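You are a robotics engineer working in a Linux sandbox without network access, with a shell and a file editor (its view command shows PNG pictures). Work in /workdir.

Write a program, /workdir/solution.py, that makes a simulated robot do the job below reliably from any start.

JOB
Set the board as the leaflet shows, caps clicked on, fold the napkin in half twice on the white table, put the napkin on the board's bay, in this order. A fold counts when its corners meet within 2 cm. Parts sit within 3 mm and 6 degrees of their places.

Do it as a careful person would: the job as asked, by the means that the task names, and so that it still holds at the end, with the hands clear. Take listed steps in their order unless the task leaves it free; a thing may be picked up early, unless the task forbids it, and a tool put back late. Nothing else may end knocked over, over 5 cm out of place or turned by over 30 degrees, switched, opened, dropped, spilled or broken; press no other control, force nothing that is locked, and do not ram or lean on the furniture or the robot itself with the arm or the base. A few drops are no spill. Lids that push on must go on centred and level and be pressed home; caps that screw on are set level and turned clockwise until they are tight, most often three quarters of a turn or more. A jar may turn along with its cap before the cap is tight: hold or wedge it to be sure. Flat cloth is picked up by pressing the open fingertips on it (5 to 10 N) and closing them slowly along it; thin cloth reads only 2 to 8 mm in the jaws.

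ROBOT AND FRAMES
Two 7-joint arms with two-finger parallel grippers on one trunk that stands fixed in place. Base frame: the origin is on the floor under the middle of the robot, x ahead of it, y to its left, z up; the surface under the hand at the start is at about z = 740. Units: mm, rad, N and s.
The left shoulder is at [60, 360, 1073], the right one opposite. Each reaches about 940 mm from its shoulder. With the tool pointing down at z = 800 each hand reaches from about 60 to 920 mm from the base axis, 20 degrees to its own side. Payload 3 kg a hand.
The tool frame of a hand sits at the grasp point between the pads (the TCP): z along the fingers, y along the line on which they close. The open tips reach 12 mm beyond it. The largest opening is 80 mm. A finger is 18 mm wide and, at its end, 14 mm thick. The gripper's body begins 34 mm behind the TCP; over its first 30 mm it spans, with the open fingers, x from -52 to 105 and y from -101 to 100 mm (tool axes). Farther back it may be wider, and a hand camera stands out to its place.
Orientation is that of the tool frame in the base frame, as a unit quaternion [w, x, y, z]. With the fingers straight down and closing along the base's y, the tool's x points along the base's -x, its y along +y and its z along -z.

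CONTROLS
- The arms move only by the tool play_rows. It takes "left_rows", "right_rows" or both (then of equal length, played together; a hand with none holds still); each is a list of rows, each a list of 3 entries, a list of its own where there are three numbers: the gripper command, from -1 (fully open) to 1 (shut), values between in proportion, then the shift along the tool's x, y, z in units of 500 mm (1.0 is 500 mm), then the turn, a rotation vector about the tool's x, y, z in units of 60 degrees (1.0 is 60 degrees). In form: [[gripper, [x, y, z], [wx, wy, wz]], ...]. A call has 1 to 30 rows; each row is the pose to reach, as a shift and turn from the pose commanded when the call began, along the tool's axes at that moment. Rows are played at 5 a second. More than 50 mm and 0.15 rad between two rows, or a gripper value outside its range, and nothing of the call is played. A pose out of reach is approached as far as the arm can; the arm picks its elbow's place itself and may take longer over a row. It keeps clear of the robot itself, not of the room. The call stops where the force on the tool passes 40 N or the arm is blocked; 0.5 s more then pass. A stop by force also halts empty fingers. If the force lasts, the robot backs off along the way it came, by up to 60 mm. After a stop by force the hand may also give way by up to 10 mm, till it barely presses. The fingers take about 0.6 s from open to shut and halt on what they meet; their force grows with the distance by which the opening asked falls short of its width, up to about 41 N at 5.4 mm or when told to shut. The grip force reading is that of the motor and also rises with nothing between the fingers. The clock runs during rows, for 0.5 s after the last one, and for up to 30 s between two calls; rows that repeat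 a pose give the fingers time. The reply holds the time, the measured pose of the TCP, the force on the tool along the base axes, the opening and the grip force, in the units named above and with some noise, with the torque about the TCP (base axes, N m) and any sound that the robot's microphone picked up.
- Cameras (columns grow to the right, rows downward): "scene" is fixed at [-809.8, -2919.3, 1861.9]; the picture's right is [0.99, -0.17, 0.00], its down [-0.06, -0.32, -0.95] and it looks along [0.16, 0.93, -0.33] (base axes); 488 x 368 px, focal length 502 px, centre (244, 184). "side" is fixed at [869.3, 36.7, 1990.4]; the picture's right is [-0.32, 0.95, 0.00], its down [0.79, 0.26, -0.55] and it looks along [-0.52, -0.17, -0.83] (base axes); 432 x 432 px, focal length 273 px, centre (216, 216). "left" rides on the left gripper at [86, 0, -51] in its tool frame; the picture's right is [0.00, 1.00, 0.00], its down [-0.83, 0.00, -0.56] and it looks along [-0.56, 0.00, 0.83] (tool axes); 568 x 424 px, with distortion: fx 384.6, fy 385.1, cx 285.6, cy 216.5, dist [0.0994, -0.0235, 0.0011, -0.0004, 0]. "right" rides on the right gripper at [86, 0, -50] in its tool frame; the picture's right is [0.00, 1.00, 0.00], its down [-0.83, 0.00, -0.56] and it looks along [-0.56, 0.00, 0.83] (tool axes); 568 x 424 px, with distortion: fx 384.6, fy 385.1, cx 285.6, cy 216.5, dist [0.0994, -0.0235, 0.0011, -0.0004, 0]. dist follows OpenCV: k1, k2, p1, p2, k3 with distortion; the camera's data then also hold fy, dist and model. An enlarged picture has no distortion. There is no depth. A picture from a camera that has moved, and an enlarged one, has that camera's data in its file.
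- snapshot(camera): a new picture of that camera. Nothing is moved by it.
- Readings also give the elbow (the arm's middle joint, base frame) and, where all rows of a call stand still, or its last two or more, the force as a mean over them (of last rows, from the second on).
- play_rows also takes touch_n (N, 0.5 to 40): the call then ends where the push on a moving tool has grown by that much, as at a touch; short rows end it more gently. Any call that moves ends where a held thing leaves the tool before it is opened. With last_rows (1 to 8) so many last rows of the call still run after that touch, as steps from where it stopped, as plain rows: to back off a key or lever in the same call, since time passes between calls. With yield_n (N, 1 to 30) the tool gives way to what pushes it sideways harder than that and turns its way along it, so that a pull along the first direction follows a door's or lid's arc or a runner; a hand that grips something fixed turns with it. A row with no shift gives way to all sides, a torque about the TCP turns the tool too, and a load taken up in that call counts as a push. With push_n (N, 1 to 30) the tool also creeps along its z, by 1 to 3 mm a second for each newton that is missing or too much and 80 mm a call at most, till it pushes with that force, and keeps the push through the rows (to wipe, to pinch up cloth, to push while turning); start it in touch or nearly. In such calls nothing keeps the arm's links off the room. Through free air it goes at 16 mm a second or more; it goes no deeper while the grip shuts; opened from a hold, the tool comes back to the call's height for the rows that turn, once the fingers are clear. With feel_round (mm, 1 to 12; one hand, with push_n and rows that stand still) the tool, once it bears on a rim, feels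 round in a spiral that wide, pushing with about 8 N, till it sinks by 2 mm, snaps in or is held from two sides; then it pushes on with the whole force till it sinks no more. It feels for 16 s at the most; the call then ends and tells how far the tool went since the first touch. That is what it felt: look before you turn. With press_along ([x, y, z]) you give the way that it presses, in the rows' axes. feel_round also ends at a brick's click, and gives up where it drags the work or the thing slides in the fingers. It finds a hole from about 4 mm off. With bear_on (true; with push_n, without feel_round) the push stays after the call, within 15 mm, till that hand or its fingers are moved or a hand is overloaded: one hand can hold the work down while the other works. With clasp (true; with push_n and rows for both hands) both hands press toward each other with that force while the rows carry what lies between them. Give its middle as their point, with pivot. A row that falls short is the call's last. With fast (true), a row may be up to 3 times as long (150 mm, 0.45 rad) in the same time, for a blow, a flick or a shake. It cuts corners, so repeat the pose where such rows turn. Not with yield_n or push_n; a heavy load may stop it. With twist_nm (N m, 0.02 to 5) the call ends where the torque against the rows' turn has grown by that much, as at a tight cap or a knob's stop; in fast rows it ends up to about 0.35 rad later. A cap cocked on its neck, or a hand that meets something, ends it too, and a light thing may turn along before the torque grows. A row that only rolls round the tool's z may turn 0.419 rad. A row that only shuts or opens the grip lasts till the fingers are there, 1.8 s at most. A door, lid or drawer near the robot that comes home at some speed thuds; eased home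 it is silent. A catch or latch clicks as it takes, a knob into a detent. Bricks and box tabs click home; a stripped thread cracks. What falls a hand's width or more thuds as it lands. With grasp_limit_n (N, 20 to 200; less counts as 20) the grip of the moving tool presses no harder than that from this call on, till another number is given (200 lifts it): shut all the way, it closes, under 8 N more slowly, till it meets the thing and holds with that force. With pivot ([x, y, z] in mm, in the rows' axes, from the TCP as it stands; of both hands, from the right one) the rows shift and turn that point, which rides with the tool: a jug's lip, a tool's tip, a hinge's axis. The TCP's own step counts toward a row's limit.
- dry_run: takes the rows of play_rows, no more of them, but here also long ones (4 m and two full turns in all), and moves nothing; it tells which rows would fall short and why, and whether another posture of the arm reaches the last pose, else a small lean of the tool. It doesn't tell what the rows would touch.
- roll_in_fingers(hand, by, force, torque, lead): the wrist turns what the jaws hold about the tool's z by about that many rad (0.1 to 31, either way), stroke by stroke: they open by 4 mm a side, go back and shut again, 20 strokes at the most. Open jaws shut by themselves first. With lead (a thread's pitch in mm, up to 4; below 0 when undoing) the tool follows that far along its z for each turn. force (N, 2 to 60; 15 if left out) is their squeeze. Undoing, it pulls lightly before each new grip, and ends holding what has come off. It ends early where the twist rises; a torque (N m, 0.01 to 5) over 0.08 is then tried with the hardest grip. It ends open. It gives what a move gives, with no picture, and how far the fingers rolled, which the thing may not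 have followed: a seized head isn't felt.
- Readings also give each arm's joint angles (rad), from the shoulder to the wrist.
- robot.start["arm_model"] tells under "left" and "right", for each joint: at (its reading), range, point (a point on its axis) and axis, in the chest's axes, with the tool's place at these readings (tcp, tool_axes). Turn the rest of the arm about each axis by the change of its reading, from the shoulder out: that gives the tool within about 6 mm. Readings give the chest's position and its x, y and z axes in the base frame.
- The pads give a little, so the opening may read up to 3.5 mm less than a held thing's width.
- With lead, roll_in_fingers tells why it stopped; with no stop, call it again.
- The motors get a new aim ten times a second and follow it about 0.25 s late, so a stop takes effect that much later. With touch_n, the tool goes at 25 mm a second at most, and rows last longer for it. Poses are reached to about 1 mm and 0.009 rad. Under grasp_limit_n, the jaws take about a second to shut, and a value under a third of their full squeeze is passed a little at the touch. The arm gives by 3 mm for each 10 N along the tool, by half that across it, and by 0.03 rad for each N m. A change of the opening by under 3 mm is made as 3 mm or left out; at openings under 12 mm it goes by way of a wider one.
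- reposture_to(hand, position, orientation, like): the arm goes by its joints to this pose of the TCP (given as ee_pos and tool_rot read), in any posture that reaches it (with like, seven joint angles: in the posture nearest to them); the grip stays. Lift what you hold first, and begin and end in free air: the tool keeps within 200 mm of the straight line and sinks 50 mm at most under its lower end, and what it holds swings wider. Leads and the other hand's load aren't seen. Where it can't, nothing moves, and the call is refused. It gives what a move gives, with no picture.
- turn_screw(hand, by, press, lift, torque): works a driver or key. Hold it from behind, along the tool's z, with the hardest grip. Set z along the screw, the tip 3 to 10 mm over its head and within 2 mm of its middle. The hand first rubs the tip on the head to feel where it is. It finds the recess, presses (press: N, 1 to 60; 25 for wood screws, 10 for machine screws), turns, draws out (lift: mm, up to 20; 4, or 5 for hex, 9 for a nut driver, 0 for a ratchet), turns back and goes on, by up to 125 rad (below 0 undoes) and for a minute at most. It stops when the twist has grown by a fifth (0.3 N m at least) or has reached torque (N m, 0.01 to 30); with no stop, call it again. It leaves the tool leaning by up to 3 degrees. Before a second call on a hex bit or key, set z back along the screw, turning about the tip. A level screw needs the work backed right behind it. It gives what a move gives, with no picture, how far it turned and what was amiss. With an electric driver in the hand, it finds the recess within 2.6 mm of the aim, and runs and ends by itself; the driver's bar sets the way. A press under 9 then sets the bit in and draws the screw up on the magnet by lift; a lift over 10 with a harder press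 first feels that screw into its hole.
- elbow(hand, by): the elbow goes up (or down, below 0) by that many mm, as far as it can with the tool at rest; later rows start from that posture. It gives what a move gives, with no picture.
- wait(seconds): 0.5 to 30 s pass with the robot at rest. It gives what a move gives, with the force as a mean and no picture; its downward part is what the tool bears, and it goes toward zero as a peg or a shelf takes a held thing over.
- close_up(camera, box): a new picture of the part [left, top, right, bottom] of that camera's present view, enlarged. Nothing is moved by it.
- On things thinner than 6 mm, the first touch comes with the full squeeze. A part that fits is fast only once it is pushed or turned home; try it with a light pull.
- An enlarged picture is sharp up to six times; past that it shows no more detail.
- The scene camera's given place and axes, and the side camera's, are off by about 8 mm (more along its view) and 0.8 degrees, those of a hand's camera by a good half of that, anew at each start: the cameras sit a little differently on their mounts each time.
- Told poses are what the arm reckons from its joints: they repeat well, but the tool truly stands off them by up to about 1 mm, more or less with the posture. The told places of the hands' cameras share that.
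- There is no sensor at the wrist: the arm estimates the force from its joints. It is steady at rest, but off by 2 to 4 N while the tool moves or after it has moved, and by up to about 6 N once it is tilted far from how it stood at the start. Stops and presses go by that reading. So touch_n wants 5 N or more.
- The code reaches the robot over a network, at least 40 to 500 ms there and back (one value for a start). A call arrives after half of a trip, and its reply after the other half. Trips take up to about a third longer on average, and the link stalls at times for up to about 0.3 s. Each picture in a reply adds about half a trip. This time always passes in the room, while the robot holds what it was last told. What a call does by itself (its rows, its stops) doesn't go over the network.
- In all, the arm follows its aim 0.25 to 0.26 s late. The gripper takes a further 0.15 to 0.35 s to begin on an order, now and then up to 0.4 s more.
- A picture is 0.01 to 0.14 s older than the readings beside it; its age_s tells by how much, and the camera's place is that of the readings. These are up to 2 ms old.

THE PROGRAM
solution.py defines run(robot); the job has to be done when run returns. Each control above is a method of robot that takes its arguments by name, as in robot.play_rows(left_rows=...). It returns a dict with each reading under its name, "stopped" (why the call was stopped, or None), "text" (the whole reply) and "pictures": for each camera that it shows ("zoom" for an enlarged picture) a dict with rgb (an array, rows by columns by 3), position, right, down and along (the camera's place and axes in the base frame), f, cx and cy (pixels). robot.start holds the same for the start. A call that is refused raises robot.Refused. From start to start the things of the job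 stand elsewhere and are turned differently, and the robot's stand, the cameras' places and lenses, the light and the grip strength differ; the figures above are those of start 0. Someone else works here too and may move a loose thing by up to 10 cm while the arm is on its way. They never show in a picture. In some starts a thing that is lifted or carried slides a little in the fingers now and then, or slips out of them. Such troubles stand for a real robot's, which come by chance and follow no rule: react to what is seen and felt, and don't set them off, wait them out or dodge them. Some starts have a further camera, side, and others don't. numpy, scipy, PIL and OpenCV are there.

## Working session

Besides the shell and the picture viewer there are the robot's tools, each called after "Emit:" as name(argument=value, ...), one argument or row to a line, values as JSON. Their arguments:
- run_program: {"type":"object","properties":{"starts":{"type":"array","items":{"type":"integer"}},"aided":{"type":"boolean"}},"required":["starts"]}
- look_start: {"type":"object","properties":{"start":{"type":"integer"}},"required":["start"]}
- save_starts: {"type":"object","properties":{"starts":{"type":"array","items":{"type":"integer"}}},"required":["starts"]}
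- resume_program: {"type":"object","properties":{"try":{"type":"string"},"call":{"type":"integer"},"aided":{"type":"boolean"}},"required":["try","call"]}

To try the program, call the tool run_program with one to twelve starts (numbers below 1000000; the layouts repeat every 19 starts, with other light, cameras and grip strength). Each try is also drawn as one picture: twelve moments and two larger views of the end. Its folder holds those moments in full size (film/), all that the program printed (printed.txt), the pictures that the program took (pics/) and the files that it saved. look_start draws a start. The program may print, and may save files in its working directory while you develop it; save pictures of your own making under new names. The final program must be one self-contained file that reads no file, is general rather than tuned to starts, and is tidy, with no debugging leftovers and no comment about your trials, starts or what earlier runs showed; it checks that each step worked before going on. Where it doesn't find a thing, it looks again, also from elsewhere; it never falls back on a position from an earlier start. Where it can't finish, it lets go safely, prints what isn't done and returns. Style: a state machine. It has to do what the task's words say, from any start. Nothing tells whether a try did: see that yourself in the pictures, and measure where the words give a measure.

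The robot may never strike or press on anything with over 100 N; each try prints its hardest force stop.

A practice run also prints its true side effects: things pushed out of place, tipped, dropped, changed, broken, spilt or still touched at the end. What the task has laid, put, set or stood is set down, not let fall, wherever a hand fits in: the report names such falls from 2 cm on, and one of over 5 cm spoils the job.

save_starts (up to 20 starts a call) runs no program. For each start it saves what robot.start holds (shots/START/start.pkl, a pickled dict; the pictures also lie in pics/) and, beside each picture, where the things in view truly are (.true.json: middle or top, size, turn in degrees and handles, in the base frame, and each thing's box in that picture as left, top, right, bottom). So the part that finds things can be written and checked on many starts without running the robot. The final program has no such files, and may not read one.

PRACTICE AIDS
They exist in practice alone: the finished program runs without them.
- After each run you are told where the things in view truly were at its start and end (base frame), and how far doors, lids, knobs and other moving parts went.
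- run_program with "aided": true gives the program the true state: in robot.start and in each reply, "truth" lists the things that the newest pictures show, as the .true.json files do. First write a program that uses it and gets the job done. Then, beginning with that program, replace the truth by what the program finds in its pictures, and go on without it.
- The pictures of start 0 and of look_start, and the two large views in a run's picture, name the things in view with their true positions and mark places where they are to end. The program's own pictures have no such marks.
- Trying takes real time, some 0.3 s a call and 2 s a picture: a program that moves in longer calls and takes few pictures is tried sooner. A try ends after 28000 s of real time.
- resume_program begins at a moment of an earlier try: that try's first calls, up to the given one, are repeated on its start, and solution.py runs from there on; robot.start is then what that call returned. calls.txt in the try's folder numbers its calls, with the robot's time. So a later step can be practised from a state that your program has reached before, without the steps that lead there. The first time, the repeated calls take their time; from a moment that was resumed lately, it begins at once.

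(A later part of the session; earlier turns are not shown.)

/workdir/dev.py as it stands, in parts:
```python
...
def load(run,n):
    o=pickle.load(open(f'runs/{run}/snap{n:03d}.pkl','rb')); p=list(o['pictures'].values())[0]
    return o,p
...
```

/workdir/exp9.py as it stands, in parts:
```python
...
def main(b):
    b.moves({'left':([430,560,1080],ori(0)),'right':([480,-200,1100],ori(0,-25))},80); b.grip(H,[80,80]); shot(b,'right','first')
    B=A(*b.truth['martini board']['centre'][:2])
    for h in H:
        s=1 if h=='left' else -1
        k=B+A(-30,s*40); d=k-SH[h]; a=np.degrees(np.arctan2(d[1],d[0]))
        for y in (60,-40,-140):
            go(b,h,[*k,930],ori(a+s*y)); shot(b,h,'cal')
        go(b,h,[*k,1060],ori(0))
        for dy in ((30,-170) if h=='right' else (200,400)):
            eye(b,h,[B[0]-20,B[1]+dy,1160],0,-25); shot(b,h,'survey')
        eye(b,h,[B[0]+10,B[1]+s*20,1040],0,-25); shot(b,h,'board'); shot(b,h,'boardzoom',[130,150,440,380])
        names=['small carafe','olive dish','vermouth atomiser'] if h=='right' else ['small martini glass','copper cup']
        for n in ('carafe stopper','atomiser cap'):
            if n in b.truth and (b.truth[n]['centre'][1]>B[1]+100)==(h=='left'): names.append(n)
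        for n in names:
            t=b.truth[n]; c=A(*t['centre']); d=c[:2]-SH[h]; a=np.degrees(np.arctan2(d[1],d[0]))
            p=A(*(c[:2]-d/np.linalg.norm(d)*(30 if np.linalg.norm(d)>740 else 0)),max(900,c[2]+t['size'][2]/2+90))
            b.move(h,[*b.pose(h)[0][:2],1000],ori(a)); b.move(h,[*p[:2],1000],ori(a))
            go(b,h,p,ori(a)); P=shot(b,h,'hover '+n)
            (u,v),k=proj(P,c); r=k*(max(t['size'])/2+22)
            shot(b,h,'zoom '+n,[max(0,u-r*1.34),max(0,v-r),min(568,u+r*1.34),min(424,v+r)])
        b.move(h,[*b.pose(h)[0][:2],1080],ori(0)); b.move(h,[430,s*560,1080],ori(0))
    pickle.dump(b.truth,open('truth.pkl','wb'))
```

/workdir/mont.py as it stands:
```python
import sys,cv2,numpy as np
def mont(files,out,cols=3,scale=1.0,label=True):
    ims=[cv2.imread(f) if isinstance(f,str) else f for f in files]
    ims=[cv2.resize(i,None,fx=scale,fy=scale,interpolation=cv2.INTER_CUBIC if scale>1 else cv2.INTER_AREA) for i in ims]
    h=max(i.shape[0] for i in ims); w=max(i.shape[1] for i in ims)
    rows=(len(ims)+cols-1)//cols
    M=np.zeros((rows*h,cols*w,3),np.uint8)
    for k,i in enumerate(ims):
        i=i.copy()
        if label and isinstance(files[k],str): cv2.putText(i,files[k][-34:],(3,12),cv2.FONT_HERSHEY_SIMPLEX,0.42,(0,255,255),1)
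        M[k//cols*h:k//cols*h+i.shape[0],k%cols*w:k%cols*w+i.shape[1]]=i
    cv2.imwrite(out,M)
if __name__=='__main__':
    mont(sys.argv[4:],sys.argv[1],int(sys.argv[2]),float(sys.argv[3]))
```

Emit:
run_program(
  starts=[532,533,534,535,536,537,538,539,540,541],
  aided=true,
)

```text
start 532: the program ran to its end; ended at 93 s after 91 calls; force stops 0; side effects: none; picture: runs/029_start532/film.png
truly, at the start (base frame, mm): small martini glass middle [675.0, 222.0, 796.0], turned 63.0 degrees; copper cup middle [652.0, -3.0, 761.0], turned 176.0 degrees; olive dish middle [451.0, -311.0, 753.0], turned 174.0 degrees; vermouth atomiser middle [384.0, -330.0, 778.0], turned -99.0 degrees; small carafe middle [777.0, -339.0, 784.0], turned -33.0 degrees; carafe stopper middle [765.0, 179.0, 752.0], turned 30.0 degrees; atomiser cap middle [721.0, -190.0, 752.0], turned -12.0 degrees; napkin middle [478.0, 105.0, 740.0], its own corners [[345.0, 241.0, 741.0], [341.0, -19.0, 742.0], [604.0, -26.0, 741.0], [608.0, 234.0, 741.0]], 100% lying open; white table top [675.0, 410.0, 740.0], turned 90.0 degrees; board's bay top [450.0, -160.0, 753.0], turned -90.0 degrees; small holder middle [660.0, 104.0, 746.0], turned -90.0 degrees; martini board middle [515.0, -160.0, 751.0], turned -90.0 degrees; lemon bitters bottle middle [525.0, -495.0, 792.0], turned 12.0 degrees; orange dasher middle [464.0, -520.0, 772.0], turned 90.0 degrees; blue dust cap middle [412.0, -520.0, 757.0], turned 90.0 degrees; plum bitters bottle middle [607.0, -495.0, 792.0], turned 12.0 degrees
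truly, at the end (base frame, mm): small martini glass middle [675.0, 222.0, 796.0], turned 63.0 degrees; copper cup middle [652.0, -3.0, 761.0], turned 176.0 degrees; olive dish middle [451.0, -311.0, 753.0], turned 174.0 degrees; vermouth atomiser middle [384.0, -330.0, 778.0], turned -99.0 degrees; small carafe middle [777.0, -339.0, 784.0], turned -33.0 degrees; carafe stopper middle [765.0, 179.0, 752.0], turned 30.0 degrees; atomiser cap middle [721.0, -190.0, 752.0], turned -12.0 degrees; napkin middle [478.0, 105.0, 740.0], its own corners [[345.0, 241.0, 741.0], [341.0, -19.0, 742.0], [604.0, -26.0, 741.0], [608.0, 234.0, 741.0]], 100% lying open; white table top [675.0, 410.0, 740.0], turned 90.0 degrees; board's bay top [450.0, -160.0, 753.0], turned -90.0 degrees; martini board middle [515.0, -160.0, 751.0], turned -90.0 degrees; green dasher middle [464.0, -570.0, 772.0], turned 90.0 degrees; orange dasher middle [464.0, -520.0, 772.0], turned 90.0 degrees; lemon bitters bottle middle [525.0, -495.0, 792.0], turned 12.0 degrees; purple dasher middle [464.0, -620.0, 772.0], turned 90.0 degrees; red dust cap middle [412.0, -570.0, 757.0], turned 90.0 degrees

start 533: the program ran to its end; ended at 97 s after 91 calls; force stops 0; side effects: none; picture: runs/029_start533/film.png
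truly, at the start (base frame, mm): small martini glass middle [709.0, 279.0, 796.0], turned 79.0 degrees; copper cup middle [762.0, 52.0, 761.0], turned 104.0 degrees; olive dish middle [568.0, -259.0, 753.0], turned -177.0 degrees; vermouth atomiser middle [781.0, -254.0, 778.0], turned -109.0 degrees; small carafe middle [774.0, -190.0, 784.0], turned -75.0 degrees; carafe stopper middle [772.0, 239.0, 752.0], turned 61.0 degrees; napkin middle [528.0, 155.0, 740.0], its own corners [[395.0, 291.0, 741.0], [391.0, 31.0, 742.0], [654.0, 24.0, 741.0], [658.0, 284.0, 741.0]], 100% lying open; white table top [725.0, 460.0, 740.0], turned 90.0 degrees; board's bay top [500.0, -110.0, 753.0], turned -90.0 degrees; lemon bitters bottle middle [575.0, -445.0, 792.0], turned 12.0 degrees; plum bitters bottle middle [657.0, -445.0, 792.0], turned 12.0 degrees; small holder middle [710.0, 154.0, 746.0], turned -90.0 degrees; martini board middle [565.0, -110.0, 751.0], turned -90.0 degrees; orange bitters bottle middle [740.0, -445.0, 792.0], turned 0.0 degrees; dasher holder middle [488.0, -595.0, 747.0], turned -90.0 degrees
truly, at the end (base frame, mm): small martini glass middle [709.0, 279.0, 796.0], turned 79.0 degrees; copper cup middle [762.0, 52.0, 761.0], turned 104.0 degrees; olive dish middle [568.0, -259.0, 753.0], turned -177.0 degrees; vermouth atomiser middle [781.0, -254.0, 778.0], turned -109.0 degrees; small carafe middle [774.0, -190.0, 784.0], turned -75.0 degrees; carafe stopper middle [772.0, 239.0, 752.0], turned 61.0 degrees; atomiser cap middle [604.0, 44.0, 753.0], turned -51.0 degrees; napkin middle [528.0, 155.0, 740.0], its own corners [[395.0, 291.0, 741.0], [391.0, 31.0, 742.0], [654.0, 24.0, 741.0], [658.0, 284.0, 741.0]], 100% lying open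; white table top [725.0, 460.0, 740.0], turned 90.0 degrees; board's bay top [500.0, -110.0, 753.0], turned -90.0 degrees; martini board middle [565.0, -110.0, 751.0], turned -90.0 degrees; yellow dust cap middle [462.0, -570.0, 757.0], turned 90.0 degrees; red dust cap middle [462.0, -520.0, 757.0], turned 90.0 degrees; purple dasher middle [514.0, -570.0, 772.0], turned 90.0 degrees; green dasher middle [514.0, -520.0, 772.0], turned 90.0 degrees; purple dust cap middle [462.0, -620.0, 757.0], turned 90.0 degrees

start 534: the program ran to its end; ended at 111 s after 91 calls; force stops 0; side effects: none; picture: runs/029_start534/film.png
truly, at the start (base frame, mm): small martini glass middle [785.0, 134.0, 796.0], turned -175.0 degrees; copper cup middle [778.0, -26.0, 761.0], turned 86.0 degrees; olive dish middle [707.0, -414.0, 753.0], turned -30.0 degrees; vermouth atomiser middle [626.0, -387.0, 778.0], turned -37.0 degrees; small carafe middle [775.0, -312.0, 784.0], turned -162.0 degrees; carafe stopper middle [762.0, -199.0, 752.0], turned -86.0 degrees; atomiser cap middle [632.0, -71.0, 752.0], turned -122.0 degrees; napkin middle [508.0, 109.0, 740.0], its own corners [[383.0, 253.0, 741.0], [364.0, -6.0, 742.0], [626.0, -30.0, 741.0], [645.0, 230.0, 741.0]], 100% lying open; white table top [725.0, 360.0, 740.0], turned 90.0 degrees; board's bay top [500.0, -210.0, 753.0], turned -90.0 degrees; martini board middle [565.0, -210.0, 751.0], turned -90.0 degrees; small holder middle [710.0, 54.0, 746.0], turned -90.0 degrees; lemon bitters bottle middle [575.0, -545.0, 792.0], turned 12.0 degrees; plum bitters bottle middle [657.0, -545.0, 792.0], turned 12.0 degrees; orange bitters bottle middle [740.0, -545.0, 792.0], turned 0.0 degrees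; leaflet middle [926.0, -186.0, 873.0], turned -89.0 degrees
truly, at the end (base frame, mm): small martini glass middle [785.0, 134.0, 796.0], turned -175.0 degrees; copper cup middle [778.0, -26.0, 761.0], turned 86.0 degrees; olive dish middle [707.0, -414.0, 753.0], turned -30.0 degrees; vermouth atomiser middle [626.0, -387.0, 778.0], turned -37.0 degrees; small carafe middle [775.0, -312.0, 784.0], turned -162.0 degrees; carafe stopper middle [762.0, -199.0, 752.0], turned -86.0 degrees; atomiser cap middle [632.0, -71.0, 752.0], turned -122.0 degrees; napkin middle [508.0, 109.0, 740.0], its own corners [[383.0, 253.0, 741.0], [364.0, -6.0, 742.0], [626.0, -30.0, 741.0], [645.0, 230.0, 741.0]], 100% lying open; white table top [725.0, 360.0, 740.0], turned 90.0 degrees; board's bay top [500.0, -210.0, 753.0], turned -90.0 degrees; martini board middle [565.0, -210.0, 751.0], turned -90.0 degrees; blue dust cap middle [462.0, -570.0, 757.0], turned 90.0 degrees; orange dasher middle [514.0, -570.0, 772.0], turned 90.0 degrees; red dust cap middle [462.0, -620.0, 757.0], turned 90.0 degrees; green dasher middle [514.0, -620.0, 772.0], turned 90.0 degrees; lemon bitters bottle middle [575.0, -545.0, 792.0], turned 12.0 degrees

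start 535: the program ran to its end; ended at 105 s after 91 calls; force stops 0; side effects: none; picture: runs/029_start535/film.png
truly, at the start (base frame, mm): small martini glass middle [855.0, 405.0, 796.0], turned -81.0 degrees; copper cup middle [835.0, 103.0, 761.0], turned 161.0 degrees; olive dish middle [632.0, -213.0, 753.0], turned -172.0 degrees; vermouth atomiser middle [541.0, -228.0, 778.0], turned -148.0 degrees; small carafe middle [847.0, -214.0, 784.0], turned 24.0 degrees; carafe stopper middle [716.0, 207.0, 753.0], turned -82.0 degrees; atomiser cap middle [866.0, -131.0, 752.0], turned -118.0 degrees; napkin middle [628.0, 205.0, 740.0], its own corners [[495.0, 341.0, 741.0], [491.0, 81.0, 742.0], [754.0, 74.0, 741.0], [758.0, 334.0, 741.0]], 100% lying open; white table top [825.0, 510.0, 740.0], turned 90.0 degrees; board's bay top [600.0, -60.0, 753.0], turned -90.0 degrees; lemon bitters bottle middle [675.0, -395.0, 792.0], turned 12.0 degrees; orange dasher middle [614.0, -420.0, 772.0], turned 90.0 degrees; blue dust cap middle [562.0, -420.0, 757.0], turned 90.0 degrees; martini board middle [665.0, -60.0, 751.0], turned -90.0 degrees; plum bitters bottle middle [757.0, -395.0, 792.0], turned 12.0 degrees; green dasher middle [614.0, -470.0, 772.0], turned 90.0 degrees
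truly, at the end (base frame, mm): small martini glass middle [855.0, 405.0, 796.0], turned -81.0 degrees; copper cup middle [835.0, 103.0, 761.0], turned 161.0 degrees; olive dish middle [632.0, -213.0, 753.0], turned -172.0 degrees; vermouth atomiser middle [541.0, -228.0, 778.0], turned -148.0 degrees; small carafe middle [847.0, -214.0, 784.0], turned 24.0 degrees; carafe stopper middle [716.0, 207.0, 753.0], turned -82.0 degrees; atomiser cap middle [866.0, -131.0, 752.0], turned -118.0 degrees; napkin middle [628.0, 205.0, 740.0], its own corners [[495.0, 341.0, 741.0], [491.0, 81.0, 742.0], [754.0, 74.0, 741.0], [758.0, 334.0, 741.0]], 100% lying open; white table top [825.0, 510.0, 740.0], turned 90.0 degrees; board's bay top [600.0, -60.0, 753.0], turned -90.0 degrees; purple dust cap middle [562.0, -570.0, 757.0], turned 90.0 degrees; yellow dust cap middle [562.0, -520.0, 757.0], turned 90.0 degrees; orange dust cap middle [562.0, -620.0, 757.0], turned 90.0 degrees; red dust cap middle [562.0, -470.0, 757.0], turned 90.0 degrees; red dasher middle [614.0, -570.0, 772.0], turned 90.0 degrees; purple dasher middle [614.0, -520.0, 772.0], turned 90.0 degrees

start 536: the program ran to its end; ended at 118 s after 91 calls; force stops 0; side effects: none; picture: runs/029_start536/film.png
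truly, at the start (base frame, mm): small martini glass middle [794.0, 380.0, 796.0], turned -77.0 degrees; copper cup middle [833.0, 134.0, 761.0], turned 65.0 degrees; olive dish middle [677.0, -332.0, 753.0], turned -16.0 degrees; vermouth atomiser middle [440.0, -304.0, 778.0], turned 8.0 degrees; small carafe middle [494.0, -256.0, 784.0], turned 173.0 degrees; carafe stopper middle [669.0, 131.0, 753.0], turned -117.0 degrees; atomiser cap middle [617.0, 114.0, 753.0], turned -172.0 degrees; napkin middle [578.0, 155.0, 740.0], its own corners [[445.0, 291.0, 741.0], [441.0, 31.0, 742.0], [704.0, 24.0, 741.0], [708.0, 284.0, 741.0]], 100% lying open; white table top [775.0, 460.0, 740.0], turned 90.0 degrees; board's bay top [550.0, -110.0, 753.0], turned -90.0 degrees; martini board middle [615.0, -110.0, 751.0], turned -90.0 degrees; lemon bitters bottle middle [625.0, -445.0, 792.0], turned 12.0 degrees; plum bitters bottle middle [707.0, -445.0, 792.0], turned 12.0 degrees; small holder middle [760.0, 154.0, 746.0], turned -90.0 degrees
truly, at the end (base frame, mm): small martini glass middle [794.0, 380.0, 796.0], turned -77.0 degrees; copper cup middle [833.0, 134.0, 761.0], turned 65.0 degrees; olive dish middle [677.0, -332.0, 753.0], turned -16.0 degrees; vermouth atomiser middle [440.0, -304.0, 778.0], turned 8.0 degrees; small carafe middle [494.0, -256.0, 784.0], turned 173.0 degrees; carafe stopper middle [669.0, 131.0, 753.0], turned -117.0 degrees; atomiser cap middle [617.0, 114.0, 753.0], turned -172.0 degrees; napkin middle [578.0, 155.0, 740.0], its own corners [[445.0, 291.0, 741.0], [441.0, 31.0, 742.0], [704.0, 24.0, 741.0], [708.0, 284.0, 741.0]], 100% lying open; white table top [775.0, 460.0, 740.0], turned 90.0 degrees; board's bay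 top [550.0, -110.0, 753.0], turned -90.0 degrees; yellow dust cap middle [512.0, -570.0, 757.0], turned 90.0 degrees; red dust cap middle [512.0, -520.0, 757.0], turned 90.0 degrees; purple dust cap middle [512.0, -620.0, 757.0], turned 90.0 degrees; purple dasher middle [564.0, -570.0, 772.0], turned 90.0 degrees; blue dust cap middle [512.0, -470.0, 757.0], turned 90.0 degrees; green dasher middle [564.0, -520.0, 772.0], turned 90.0 degrees

start 537: the program ran to its end; ended at 94 s after 91 calls; force stops 0; side effects: none; picture: runs/029_start537/film.png
truly, at the start (base frame, mm): small martini glass middle [817.0, 171.0, 796.0], turned 115.0 degrees; copper cup middle [769.0, -1.0, 761.0], turned -139.0 degrees; olive dish middle [547.0, -333.0, 753.0], turned -118.0 degrees; vermouth atomiser middle [438.0, -355.0, 778.0], turned -178.0 degrees; small carafe middle [777.0, -99.0, 784.0], turned 155.0 degrees; carafe stopper middle [727.0, 289.0, 752.0], turned 71.0 degrees; atomiser cap middle [782.0, 162.0, 752.0], turned 30.0 degrees; napkin middle [517.0, 113.0, 740.0], its own corners [[362.0, 224.0, 741.0], [402.0, -32.0, 742.0], [662.0, 5.0, 741.0], [622.0, 262.0, 741.0]], 100% lying open; white table top [725.0, 410.0, 740.0], turned 90.0 degrees; board's bay top [500.0, -160.0, 753.0], turned -90.0 degrees; martini board middle [565.0, -160.0, 751.0], turned -90.0 degrees; lemon bitters bottle middle [575.0, -495.0, 792.0], turned 12.0 degrees; small holder middle [717.0, 124.0, 746.0], turned -83.0 degrees; plum bitters bottle middle [657.0, -495.0, 792.0], turned 12.0 degrees; orange bitters bottle middle [740.0, -495.0, 792.0], turned 0.0 degrees
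truly, at the end (base frame, mm): small martini glass middle [817.0, 171.0, 796.0], turned 115.0 degrees; copper cup middle [769.0, -1.0, 761.0], turned -139.0 degrees; olive dish middle [547.0, -333.0, 753.0], turned -118.0 degrees; vermouth atomiser middle [438.0, -355.0, 778.0], turned -178.0 degrees; small carafe middle [777.0, -99.0, 784.0], turned 155.0 degrees; carafe stopper middle [727.0, 289.0, 752.0], turned 71.0 degrees; atomiser cap middle [782.0, 162.0, 752.0], turned 30.0 degrees; napkin middle [517.0, 113.0, 740.0], its own corners [[362.0, 224.0, 741.0], [402.0, -32.0, 742.0], [662.0, 5.0, 741.0], [622.0, 262.0, 741.0]], 100% lying open; white table top [725.0, 410.0, 740.0], turned 90.0 degrees; board's bay top [500.0, -160.0, 753.0], turned -90.0 degrees; martini board middle [565.0, -160.0, 751.0], turned -90.0 degrees; red dust cap middle [462.0, -570.0, 757.0], turned 90.0 degrees; blue dust cap middle [462.0, -520.0, 757.0], turned 90.0 degrees; green dasher middle [514.0, -570.0, 772.0], turned 90.0 degrees; orange dasher middle [514.0, -520.0, 772.0], turned 90.0 degrees; yellow dust cap middle [462.0, -620.0, 757.0], turned 90.0 degrees

start 538: the program ran to its end; ended at 89 s after 91 calls; force stops 0; side effects: none; picture: runs/029_start538/film.png
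truly, at the start (base frame, mm): small martini glass middle [814.0, 234.0, 796.0], turned 113.0 degrees; copper cup middle [731.0, -46.0, 761.0], turned 79.0 degrees; olive dish middle [473.0, -387.0, 753.0], turned 62.0 degrees; vermouth atomiser middle [561.0, -405.0, 778.0], turned 94.0 degrees; small carafe middle [714.0, -374.0, 784.0], turned -126.0 degrees; carafe stopper middle [737.0, 184.0, 752.0], turned 158.0 degrees; atomiser cap middle [798.0, 13.0, 752.0], turned -44.0 degrees; napkin middle [521.0, 96.0, 740.0], its own corners [[396.0, 239.0, 741.0], [377.0, -20.0, 742.0], [639.0, -42.0, 741.0], [658.0, 217.0, 741.0]], 100% lying open; white table top [725.0, 360.0, 740.0], turned 90.0 degrees; board's bay top [500.0, -210.0, 753.0], turned -90.0 degrees; martini board middle [565.0, -210.0, 751.0], turned -90.0 degrees; lemon bitters bottle middle [575.0, -545.0, 792.0], turned 12.0 degrees; plum bitters bottle middle [657.0, -545.0, 792.0], turned 12.0 degrees; small holder middle [710.0, 54.0, 746.0], turned -90.0 degrees; orange bitters bottle middle [740.0, -545.0, 792.0], turned 0.0 degrees; leaflet middle [946.0, -193.0, 873.0], turned -94.0 degrees
truly, at the end (base frame, mm): small martini glass middle [814.0, 234.0, 796.0], turned 113.0 degrees; copper cup middle [731.0, -46.0, 761.0], turned 79.0 degrees; olive dish middle [473.0, -387.0, 753.0], turned 62.0 degrees; vermouth atomiser middle [561.0, -405.0, 778.0], turned 94.0 degrees; small carafe middle [714.0, -374.0, 784.0], turned -126.0 degrees; carafe stopper middle [737.0, 184.0, 752.0], turned 158.0 degrees; atomiser cap middle [798.0, 13.0, 752.0], turned -44.0 degrees; napkin middle [521.0, 96.0, 740.0], its own corners [[396.0, 239.0, 741.0], [377.0, -20.0, 742.0], [639.0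, -42.0, 741.0], [658.0, 217.0, 741.0]], 100% lying open; white table top [725.0, 360.0, 740.0], turned 90.0 degrees; board's bay top [500.0, -210.0, 753.0], turned -90.0 degrees; martini board middle [565.0, -210.0, 751.0], turned -90.0 degrees; blue dust cap middle [462.0, -570.0, 757.0], turned 90.0 degrees; orange dasher middle [514.0, -570.0, 772.0], turned 90.0 degrees; red dust cap middle [462.0, -620.0, 757.0], turned 90.0 degrees; green dasher middle [514.0, -620.0, 772.0], turned 90.0 degrees; lemon bitters bottle middle [575.0, -545.0, 792.0], turned 12.0 degrees

start 539: the program ran to its end; ended at 103 s after 91 calls; force stops 0; side effects: none; picture: runs/029_start539/film.png
truly, at the start (base frame, mm): small martini glass middle [716.0, 170.0, 796.0], turned 74.0 degrees; copper cup middle [680.0, 8.0, 761.0], turned 87.0 degrees; olive dish middle [425.0, -388.0, 753.0], turned -1.0 degrees; vermouth atomiser middle [556.0, -375.0, 778.0], turned 139.0 degrees; small carafe middle [633.0, -383.0, 784.0], turned -142.0 degrees; carafe stopper middle [531.0, 210.0, 752.0], turned 172.0 degrees; atomiser cap middle [588.0, 165.0, 750.0], turned -163.0 degrees; napkin middle [406.0, 65.0, 740.0], its own corners [[285.0, 212.0, 741.0], [259.0, -47.0, 742.0], [520.0, -76.0, 741.0], [546.0, 182.0, 741.0]], 100% lying open; white table top [625.0, 360.0, 740.0], turned 90.0 degrees; board's bay top [400.0, -210.0, 753.0], turned -90.0 degrees; small holder middle [603.0, 88.0, 746.0], turned -77.0 degrees; martini board middle [465.0, -210.0, 751.0], turned -90.0 degrees; lemon bitters bottle middle [475.0, -545.0, 792.0], turned 12.0 degrees; plum bitters bottle middle [557.0, -545.0, 792.0], turned 12.0 degrees; orange bitters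 bottle middle [640.0, -545.0, 792.0], turned 0.0 degrees
truly, at the end (base frame, mm): small martini glass middle [716.0, 170.0, 796.0], turned 74.0 degrees; copper cup middle [680.0, 8.0, 761.0], turned 87.0 degrees; olive dish middle [425.0, -388.0, 753.0], turned -1.0 degrees; vermouth atomiser middle [556.0, -375.0, 778.0], turned 139.0 degrees; small carafe middle [633.0, -383.0, 784.0], turned -142.0 degrees; carafe stopper middle [531.0, 210.0, 752.0], turned 172.0 degrees; atomiser cap middle [588.0, 165.0, 750.0], turned -163.0 degrees; napkin middle [406.0, 65.0, 740.0], its own corners [[285.0, 212.0, 741.0], [259.0, -47.0, 742.0], [520.0, -76.0, 741.0], [546.0, 182.0, 741.0]], 100% lying open; white table top [625.0, 360.0, 740.0], turned 90.0 degrees; board's bay top [400.0, -210.0, 753.0], turned -90.0 degrees; martini board middle [465.0, -210.0, 751.0], turned -90.0 degrees; lemon bitters bottle middle [475.0, -545.0, 792.0], turned 12.0 degrees; orange dasher middle [414.0, -570.0, 772.0], turned 90.0 degrees; green dasher middle [414.0, -620.0, 772.0], turned 90.0 degrees; plum bitters bottle middle [557.0, -545.0, 792.0], turned 12.0 degrees; purple dasher middle [414.0, -670.0, 772.0], turned 90.0 degrees

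start 540: the program ran to its end; ended at 95 s after 91 calls; force stops 0; side effects: none; picture: runs/029_start540/film.png
truly, at the start (base frame, mm): small martini glass middle [673.0, 282.0, 796.0], turned 179.0 degrees; copper cup middle [767.0, 4.0, 761.0], turned 90.0 degrees; olive dish middle [890.0, -331.0, 753.0], turned -113.0 degrees; vermouth atomiser middle [630.0, -325.0, 778.0], turned 69.0 degrees; small carafe middle [567.0, -312.0, 784.0], turned 20.0 degrees; carafe stopper middle [671.0, 9.0, 753.0], turned -179.0 degrees; atomiser cap middle [844.0, 197.0, 752.0], turned -22.0 degrees; napkin middle [578.0, 105.0, 740.0], its own corners [[445.0, 241.0, 741.0], [441.0, -19.0, 742.0], [704.0, -26.0, 741.0], [708.0, 234.0, 741.0]], 100% lying open; white table top [775.0, 410.0, 740.0], turned 90.0 degrees; board's bay top [550.0, -160.0, 753.0], turned -90.0 degrees; martini board middle [615.0, -160.0, 751.0], turned -90.0 degrees; lemon bitters bottle middle [625.0, -495.0, 792.0], turned 12.0 degrees; small holder middle [760.0, 104.0, 746.0], turned -90.0 degrees; plum bitters bottle middle [707.0, -495.0, 792.0], turned 12.0 degrees; orange bitters bottle middle [790.0, -495.0, 792.0], turned 0.0 degrees
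truly, at the end (base frame, mm): small martini glass middle [673.0, 282.0, 796.0], turned 179.0 degrees; copper cup middle [767.0, 4.0, 761.0], turned 90.0 degrees; olive dish middle [890.0, -331.0, 753.0], turned -113.0 degrees; vermouth atomiser middle [630.0, -325.0, 778.0], turned 69.0 degrees; small carafe middle [567.0, -312.0, 784.0], turned 20.0 degrees; carafe stopper middle [671.0, 9.0, 753.0], turned -179.0 degrees; atomiser cap middle [844.0, 197.0, 752.0], turned -22.0 degrees; napkin middle [578.0, 105.0, 740.0], its own corners [[445.0, 241.0, 741.0], [441.0, -19.0, 742.0], [704.0, -26.0, 741.0], [708.0, 234.0, 741.0]], 100% lying open; white table top [775.0, 410.0, 740.0], turned 90.0 degrees; board's bay top [550.0, -160.0, 753.0], turned -90.0 degrees; martini board middle [615.0, -160.0, 751.0], turned -90.0 degrees; red dust cap middle [512.0, -570.0, 757.0], turned 90.0 degrees; blue dust cap middle [512.0, -520.0, 757.0], turned 90.0 degrees; yellow dust cap middle [512.0, -620.0, 757.0], turned 90.0 degrees; green dasher middle [564.0, -570.0, 772.0], turned 90.0 degrees; orange dasher middle [564.0, -520.0, 772.0], turned 90.0 degrees

start 541: the program ran to its end; ended at 126 s after 91 calls; force stops 0; side effects: none; picture: runs/029_start541/film.png
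truly, at the start (base frame, mm): small martini glass middle [783.0, 268.0, 796.0], turned 31.0 degrees; copper cup middle [823.0, 58.0, 761.0], turned -90.0 degrees; olive dish middle [782.0, -268.0, 753.0], turned -37.0 degrees; vermouth atomiser middle [449.0, -250.0, 778.0], turned 120.0 degrees; small carafe middle [695.0, -263.0, 784.0], turned -151.0 degrees; carafe stopper middle [844.0, 170.0, 752.0], turned -175.0 degrees; atomiser cap middle [661.0, 191.0, 753.0], turned -168.0 degrees; napkin middle [578.0, 155.0, 740.0], its own corners [[445.0, 291.0, 741.0], [441.0, 31.0, 742.0], [704.0, 24.0, 741.0], [708.0, 284.0, 741.0]], 100% lying open; white table top [775.0, 460.0, 740.0], turned 90.0 degrees; board's bay top [550.0, -110.0, 753.0], turned -90.0 degrees; martini board middle [615.0, -110.0, 751.0], turned -90.0 degrees; lemon bitters bottle middle [625.0, -445.0, 792.0], turned 12.0 degrees; blue dust cap middle [512.0, -470.0, 757.0], turned 90.0 degrees; orange dasher middle [564.0, -470.0, 772.0], turned 90.0 degrees; plum bitters bottle middle [707.0, -445.0, 792.0], turned 12.0 degrees; small holder middle [760.0, 154.0, 746.0], turned -90.0 degrees
truly, at the end (base frame, mm): small martini glass middle [783.0, 268.0, 796.0], turned 31.0 degrees; copper cup middle [823.0, 58.0, 761.0], turned -90.0 degrees; olive dish middle [782.0, -268.0, 753.0], turned -37.0 degrees; vermouth atomiser middle [449.0, -250.0, 778.0], turned 120.0 degrees; small carafe middle [695.0, -263.0, 784.0], turned -151.0 degrees; carafe stopper middle [844.0, 170.0, 752.0], turned -175.0 degrees; atomiser cap middle [661.0, 191.0, 753.0], turned -168.0 degrees; napkin middle [578.0, 155.0, 740.0], its own corners [[445.0, 291.0, 741.0], [441.0, 31.0, 742.0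], [704.0, 24.0, 741.0], [708.0, 284.0, 741.0]], 100% lying open; white table top [775.0, 460.0, 740.0], turned 90.0 degrees; board's bay top [550.0, -110.0, 753.0], turned -90.0 degrees; yellow dust cap middle [512.0, -570.0, 757.0], turned 90.0 degrees; red dust cap middle [512.0, -520.0, 757.0], turned 90.0 degrees; purple dust cap middle [512.0, -620.0, 757.0], turned 90.0 degrees; purple dasher middle [564.0, -570.0, 772.0], turned 90.0 degrees; blue dust cap middle [512.0, -470.0, 757.0], turned 90.0 degrees; green dasher middle [564.0, -520.0, 772.0], turned 90.0 degrees
```

```bash
cd /workdir; grep SHOT runs/029_start539/log.txt | tr '\n' ';'; grep -h -E "short|Trace|Error" runs/029*/log.txt | head; python - <<'E'
from dev import *
from mont import mont
ims=[]
for n in [1,2,3,4,5,6,7,8,15,16,17,18,19,20,21,22]:
    o,p=load('029_start539',n); im=p['rgb'][...,::-1].copy(); cv2.putText(im,str(n),(4,20),0,0.7,(0,255,255),2); ims.append(im)
mont(ims,'v/a.png',4,0.85)
E
```

```text
SHOT 1 right first;SHOT 2 right cal;SHOT 3 right cal;SHOT 4 right cal;SHOT 5 right survey;SHOT 6 right survey;SHOT 7 right board;SHOT 8 right boardzoom;SHOT 9 right hover small carafe;SHOT 10 right zoom small carafe;SHOT 11 right hover olive dish;SHOT 12 right zoom olive dish;SHOT 13 right hover vermouth atomiser;SHOT 14 right zoom vermouth atomiser;SHOT 15 left cal;SHOT 16 left cal;SHOT 17 left cal;SHOT 18 left survey;SHOT 19 left survey;SHOT 20 left board;SHOT 21 left boardzoom;SHOT 22 left hover small martini glass;SHOT 23 left zoom small martini glass;SHOT 24 left hover copper cup;SHOT 25 left zoom copper cup;SHOT 26 left hover carafe stopper;SHOT 27 left zoom carafe stopper;SHOT 28 left hover atomiser cap;SHOT 29 left zoom atomiser cap;     > left hand out of reach, approached as far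 as the arm can: row 15 (row 15: joint 7 at its end (1 is at the shoulder); short by 7.0 mm and 0.157 rad)
     > left hand out of reach, approached as far as the arm can: row 1 (row 1: joint 7 at its end (1 is at the shoulder); short by 20.0 mm and 0.14 rad)
     > left hand out of reach, approached as far as the arm can: row 1 (row 1: joint 7 at its end (1 is at the shoulder); short by 41.0 mm and 0.14 rad)
     > left hand out of reach, approached as far as the arm can: row 1 (row 1: joint 7 at its end (1 is at the shoulder); short by 12.0 mm and 0.14 rad)
     > left hand out of reach, approached as far as the arm can: row 1 (row 1: joint 7 at its end (1 is at the shoulder); short by 1.0 mm and 0.14 rad)
     > left hand out of reach, approached as far as the arm can: row 1 (row 1: joint 7 at its end (1 is at the shoulder); short by 39.0 mm and 0.14 rad)
     > left hand out of reach, approached as far as the arm can: row 1 (row 1: joint 7 at its end (1 is at the shoulder); short by 40.0 mm and 0.14 rad)
     > left hand out of reach, approached as far as the arm can: row 1 (row 1: joint 7 at its end (1 is at the shoulder); short by 1.0 mm and 0.14 rad)
     > left hand out of reach, approached as far as the arm can: row 1 (row 1: joint 7 at its end (1 is at the shoulder); short by 17.0 mm and 0.14 rad)
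     > left hand out of reach, approached as far as the arm can: row 1 (row 1: joint 7 at its end (1 is at the shoulder); short by 19.0 mm and 0.14 rad)
```

View /workdir/v/a.png

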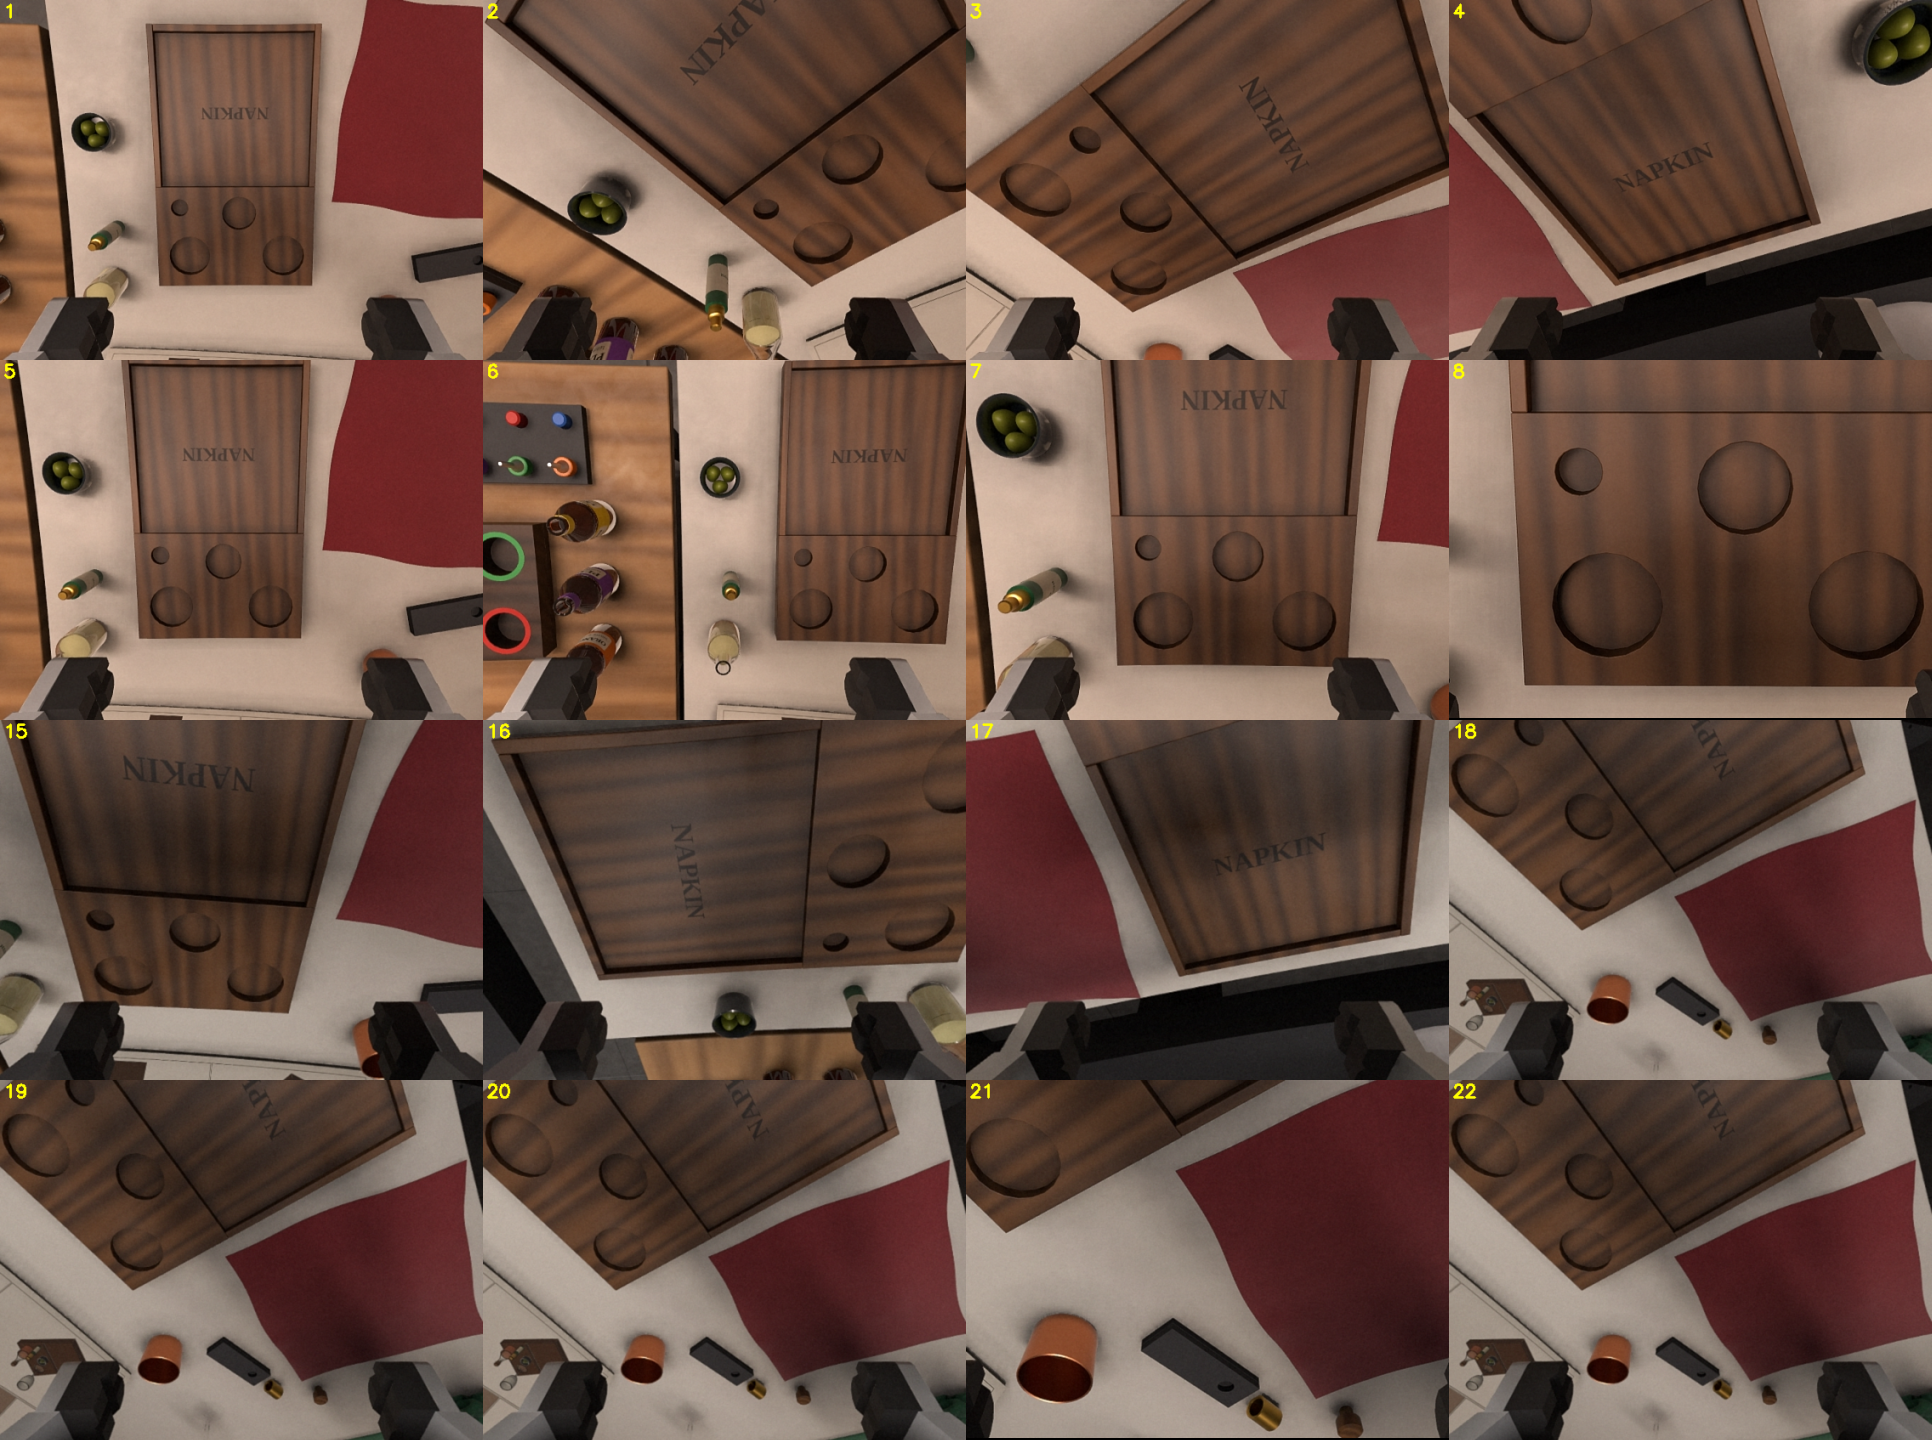

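```bash
cd /workdir; grep -c "out of reach" runs/029*/log.txt; sed -i 's/        go(b,h,\[\*k,1060\],ori(0))/        b.move(h,[*k,1000],ori(a-s*40)); go(b,h,[*k,1060],ori(0))/; s/eye(b,h,\[B\[0\]-20,B\[1\]+dy,1160\],0,-25)/eye(b,h,[B[0]+20,B[1]+dy,1160],0,-25)/' exp9.py; cat base1.py exp9.py > solution.py;  python - <<'E'
from dev import *
from mont import mont
ims=[]
for r in (532,535,538,541):
  for n in [18,19,22,23]:
    o,p=load('029_start%d'%r,n); im=p['rgb'][...,::-1].copy(); cv2.putText(im,str((r,n)),(4,20),0,0.7,(0,255,255),2); ims.append(im)
mont(ims,'v/a.png',4,0.85)
E
```

```text
runs/029_start532/log.txt:15
runs/029_start533/log.txt:18
runs/029_start534/log.txt:15
runs/029_start535/log.txt:5
runs/029_start536/log.txt:1
runs/029_start537/log.txt:18
runs/029_start538/log.txt:18
runs/029_start539/log.txt:18
runs/029_start540/log.txt:20
runs/029_start541/log.txt:1
```

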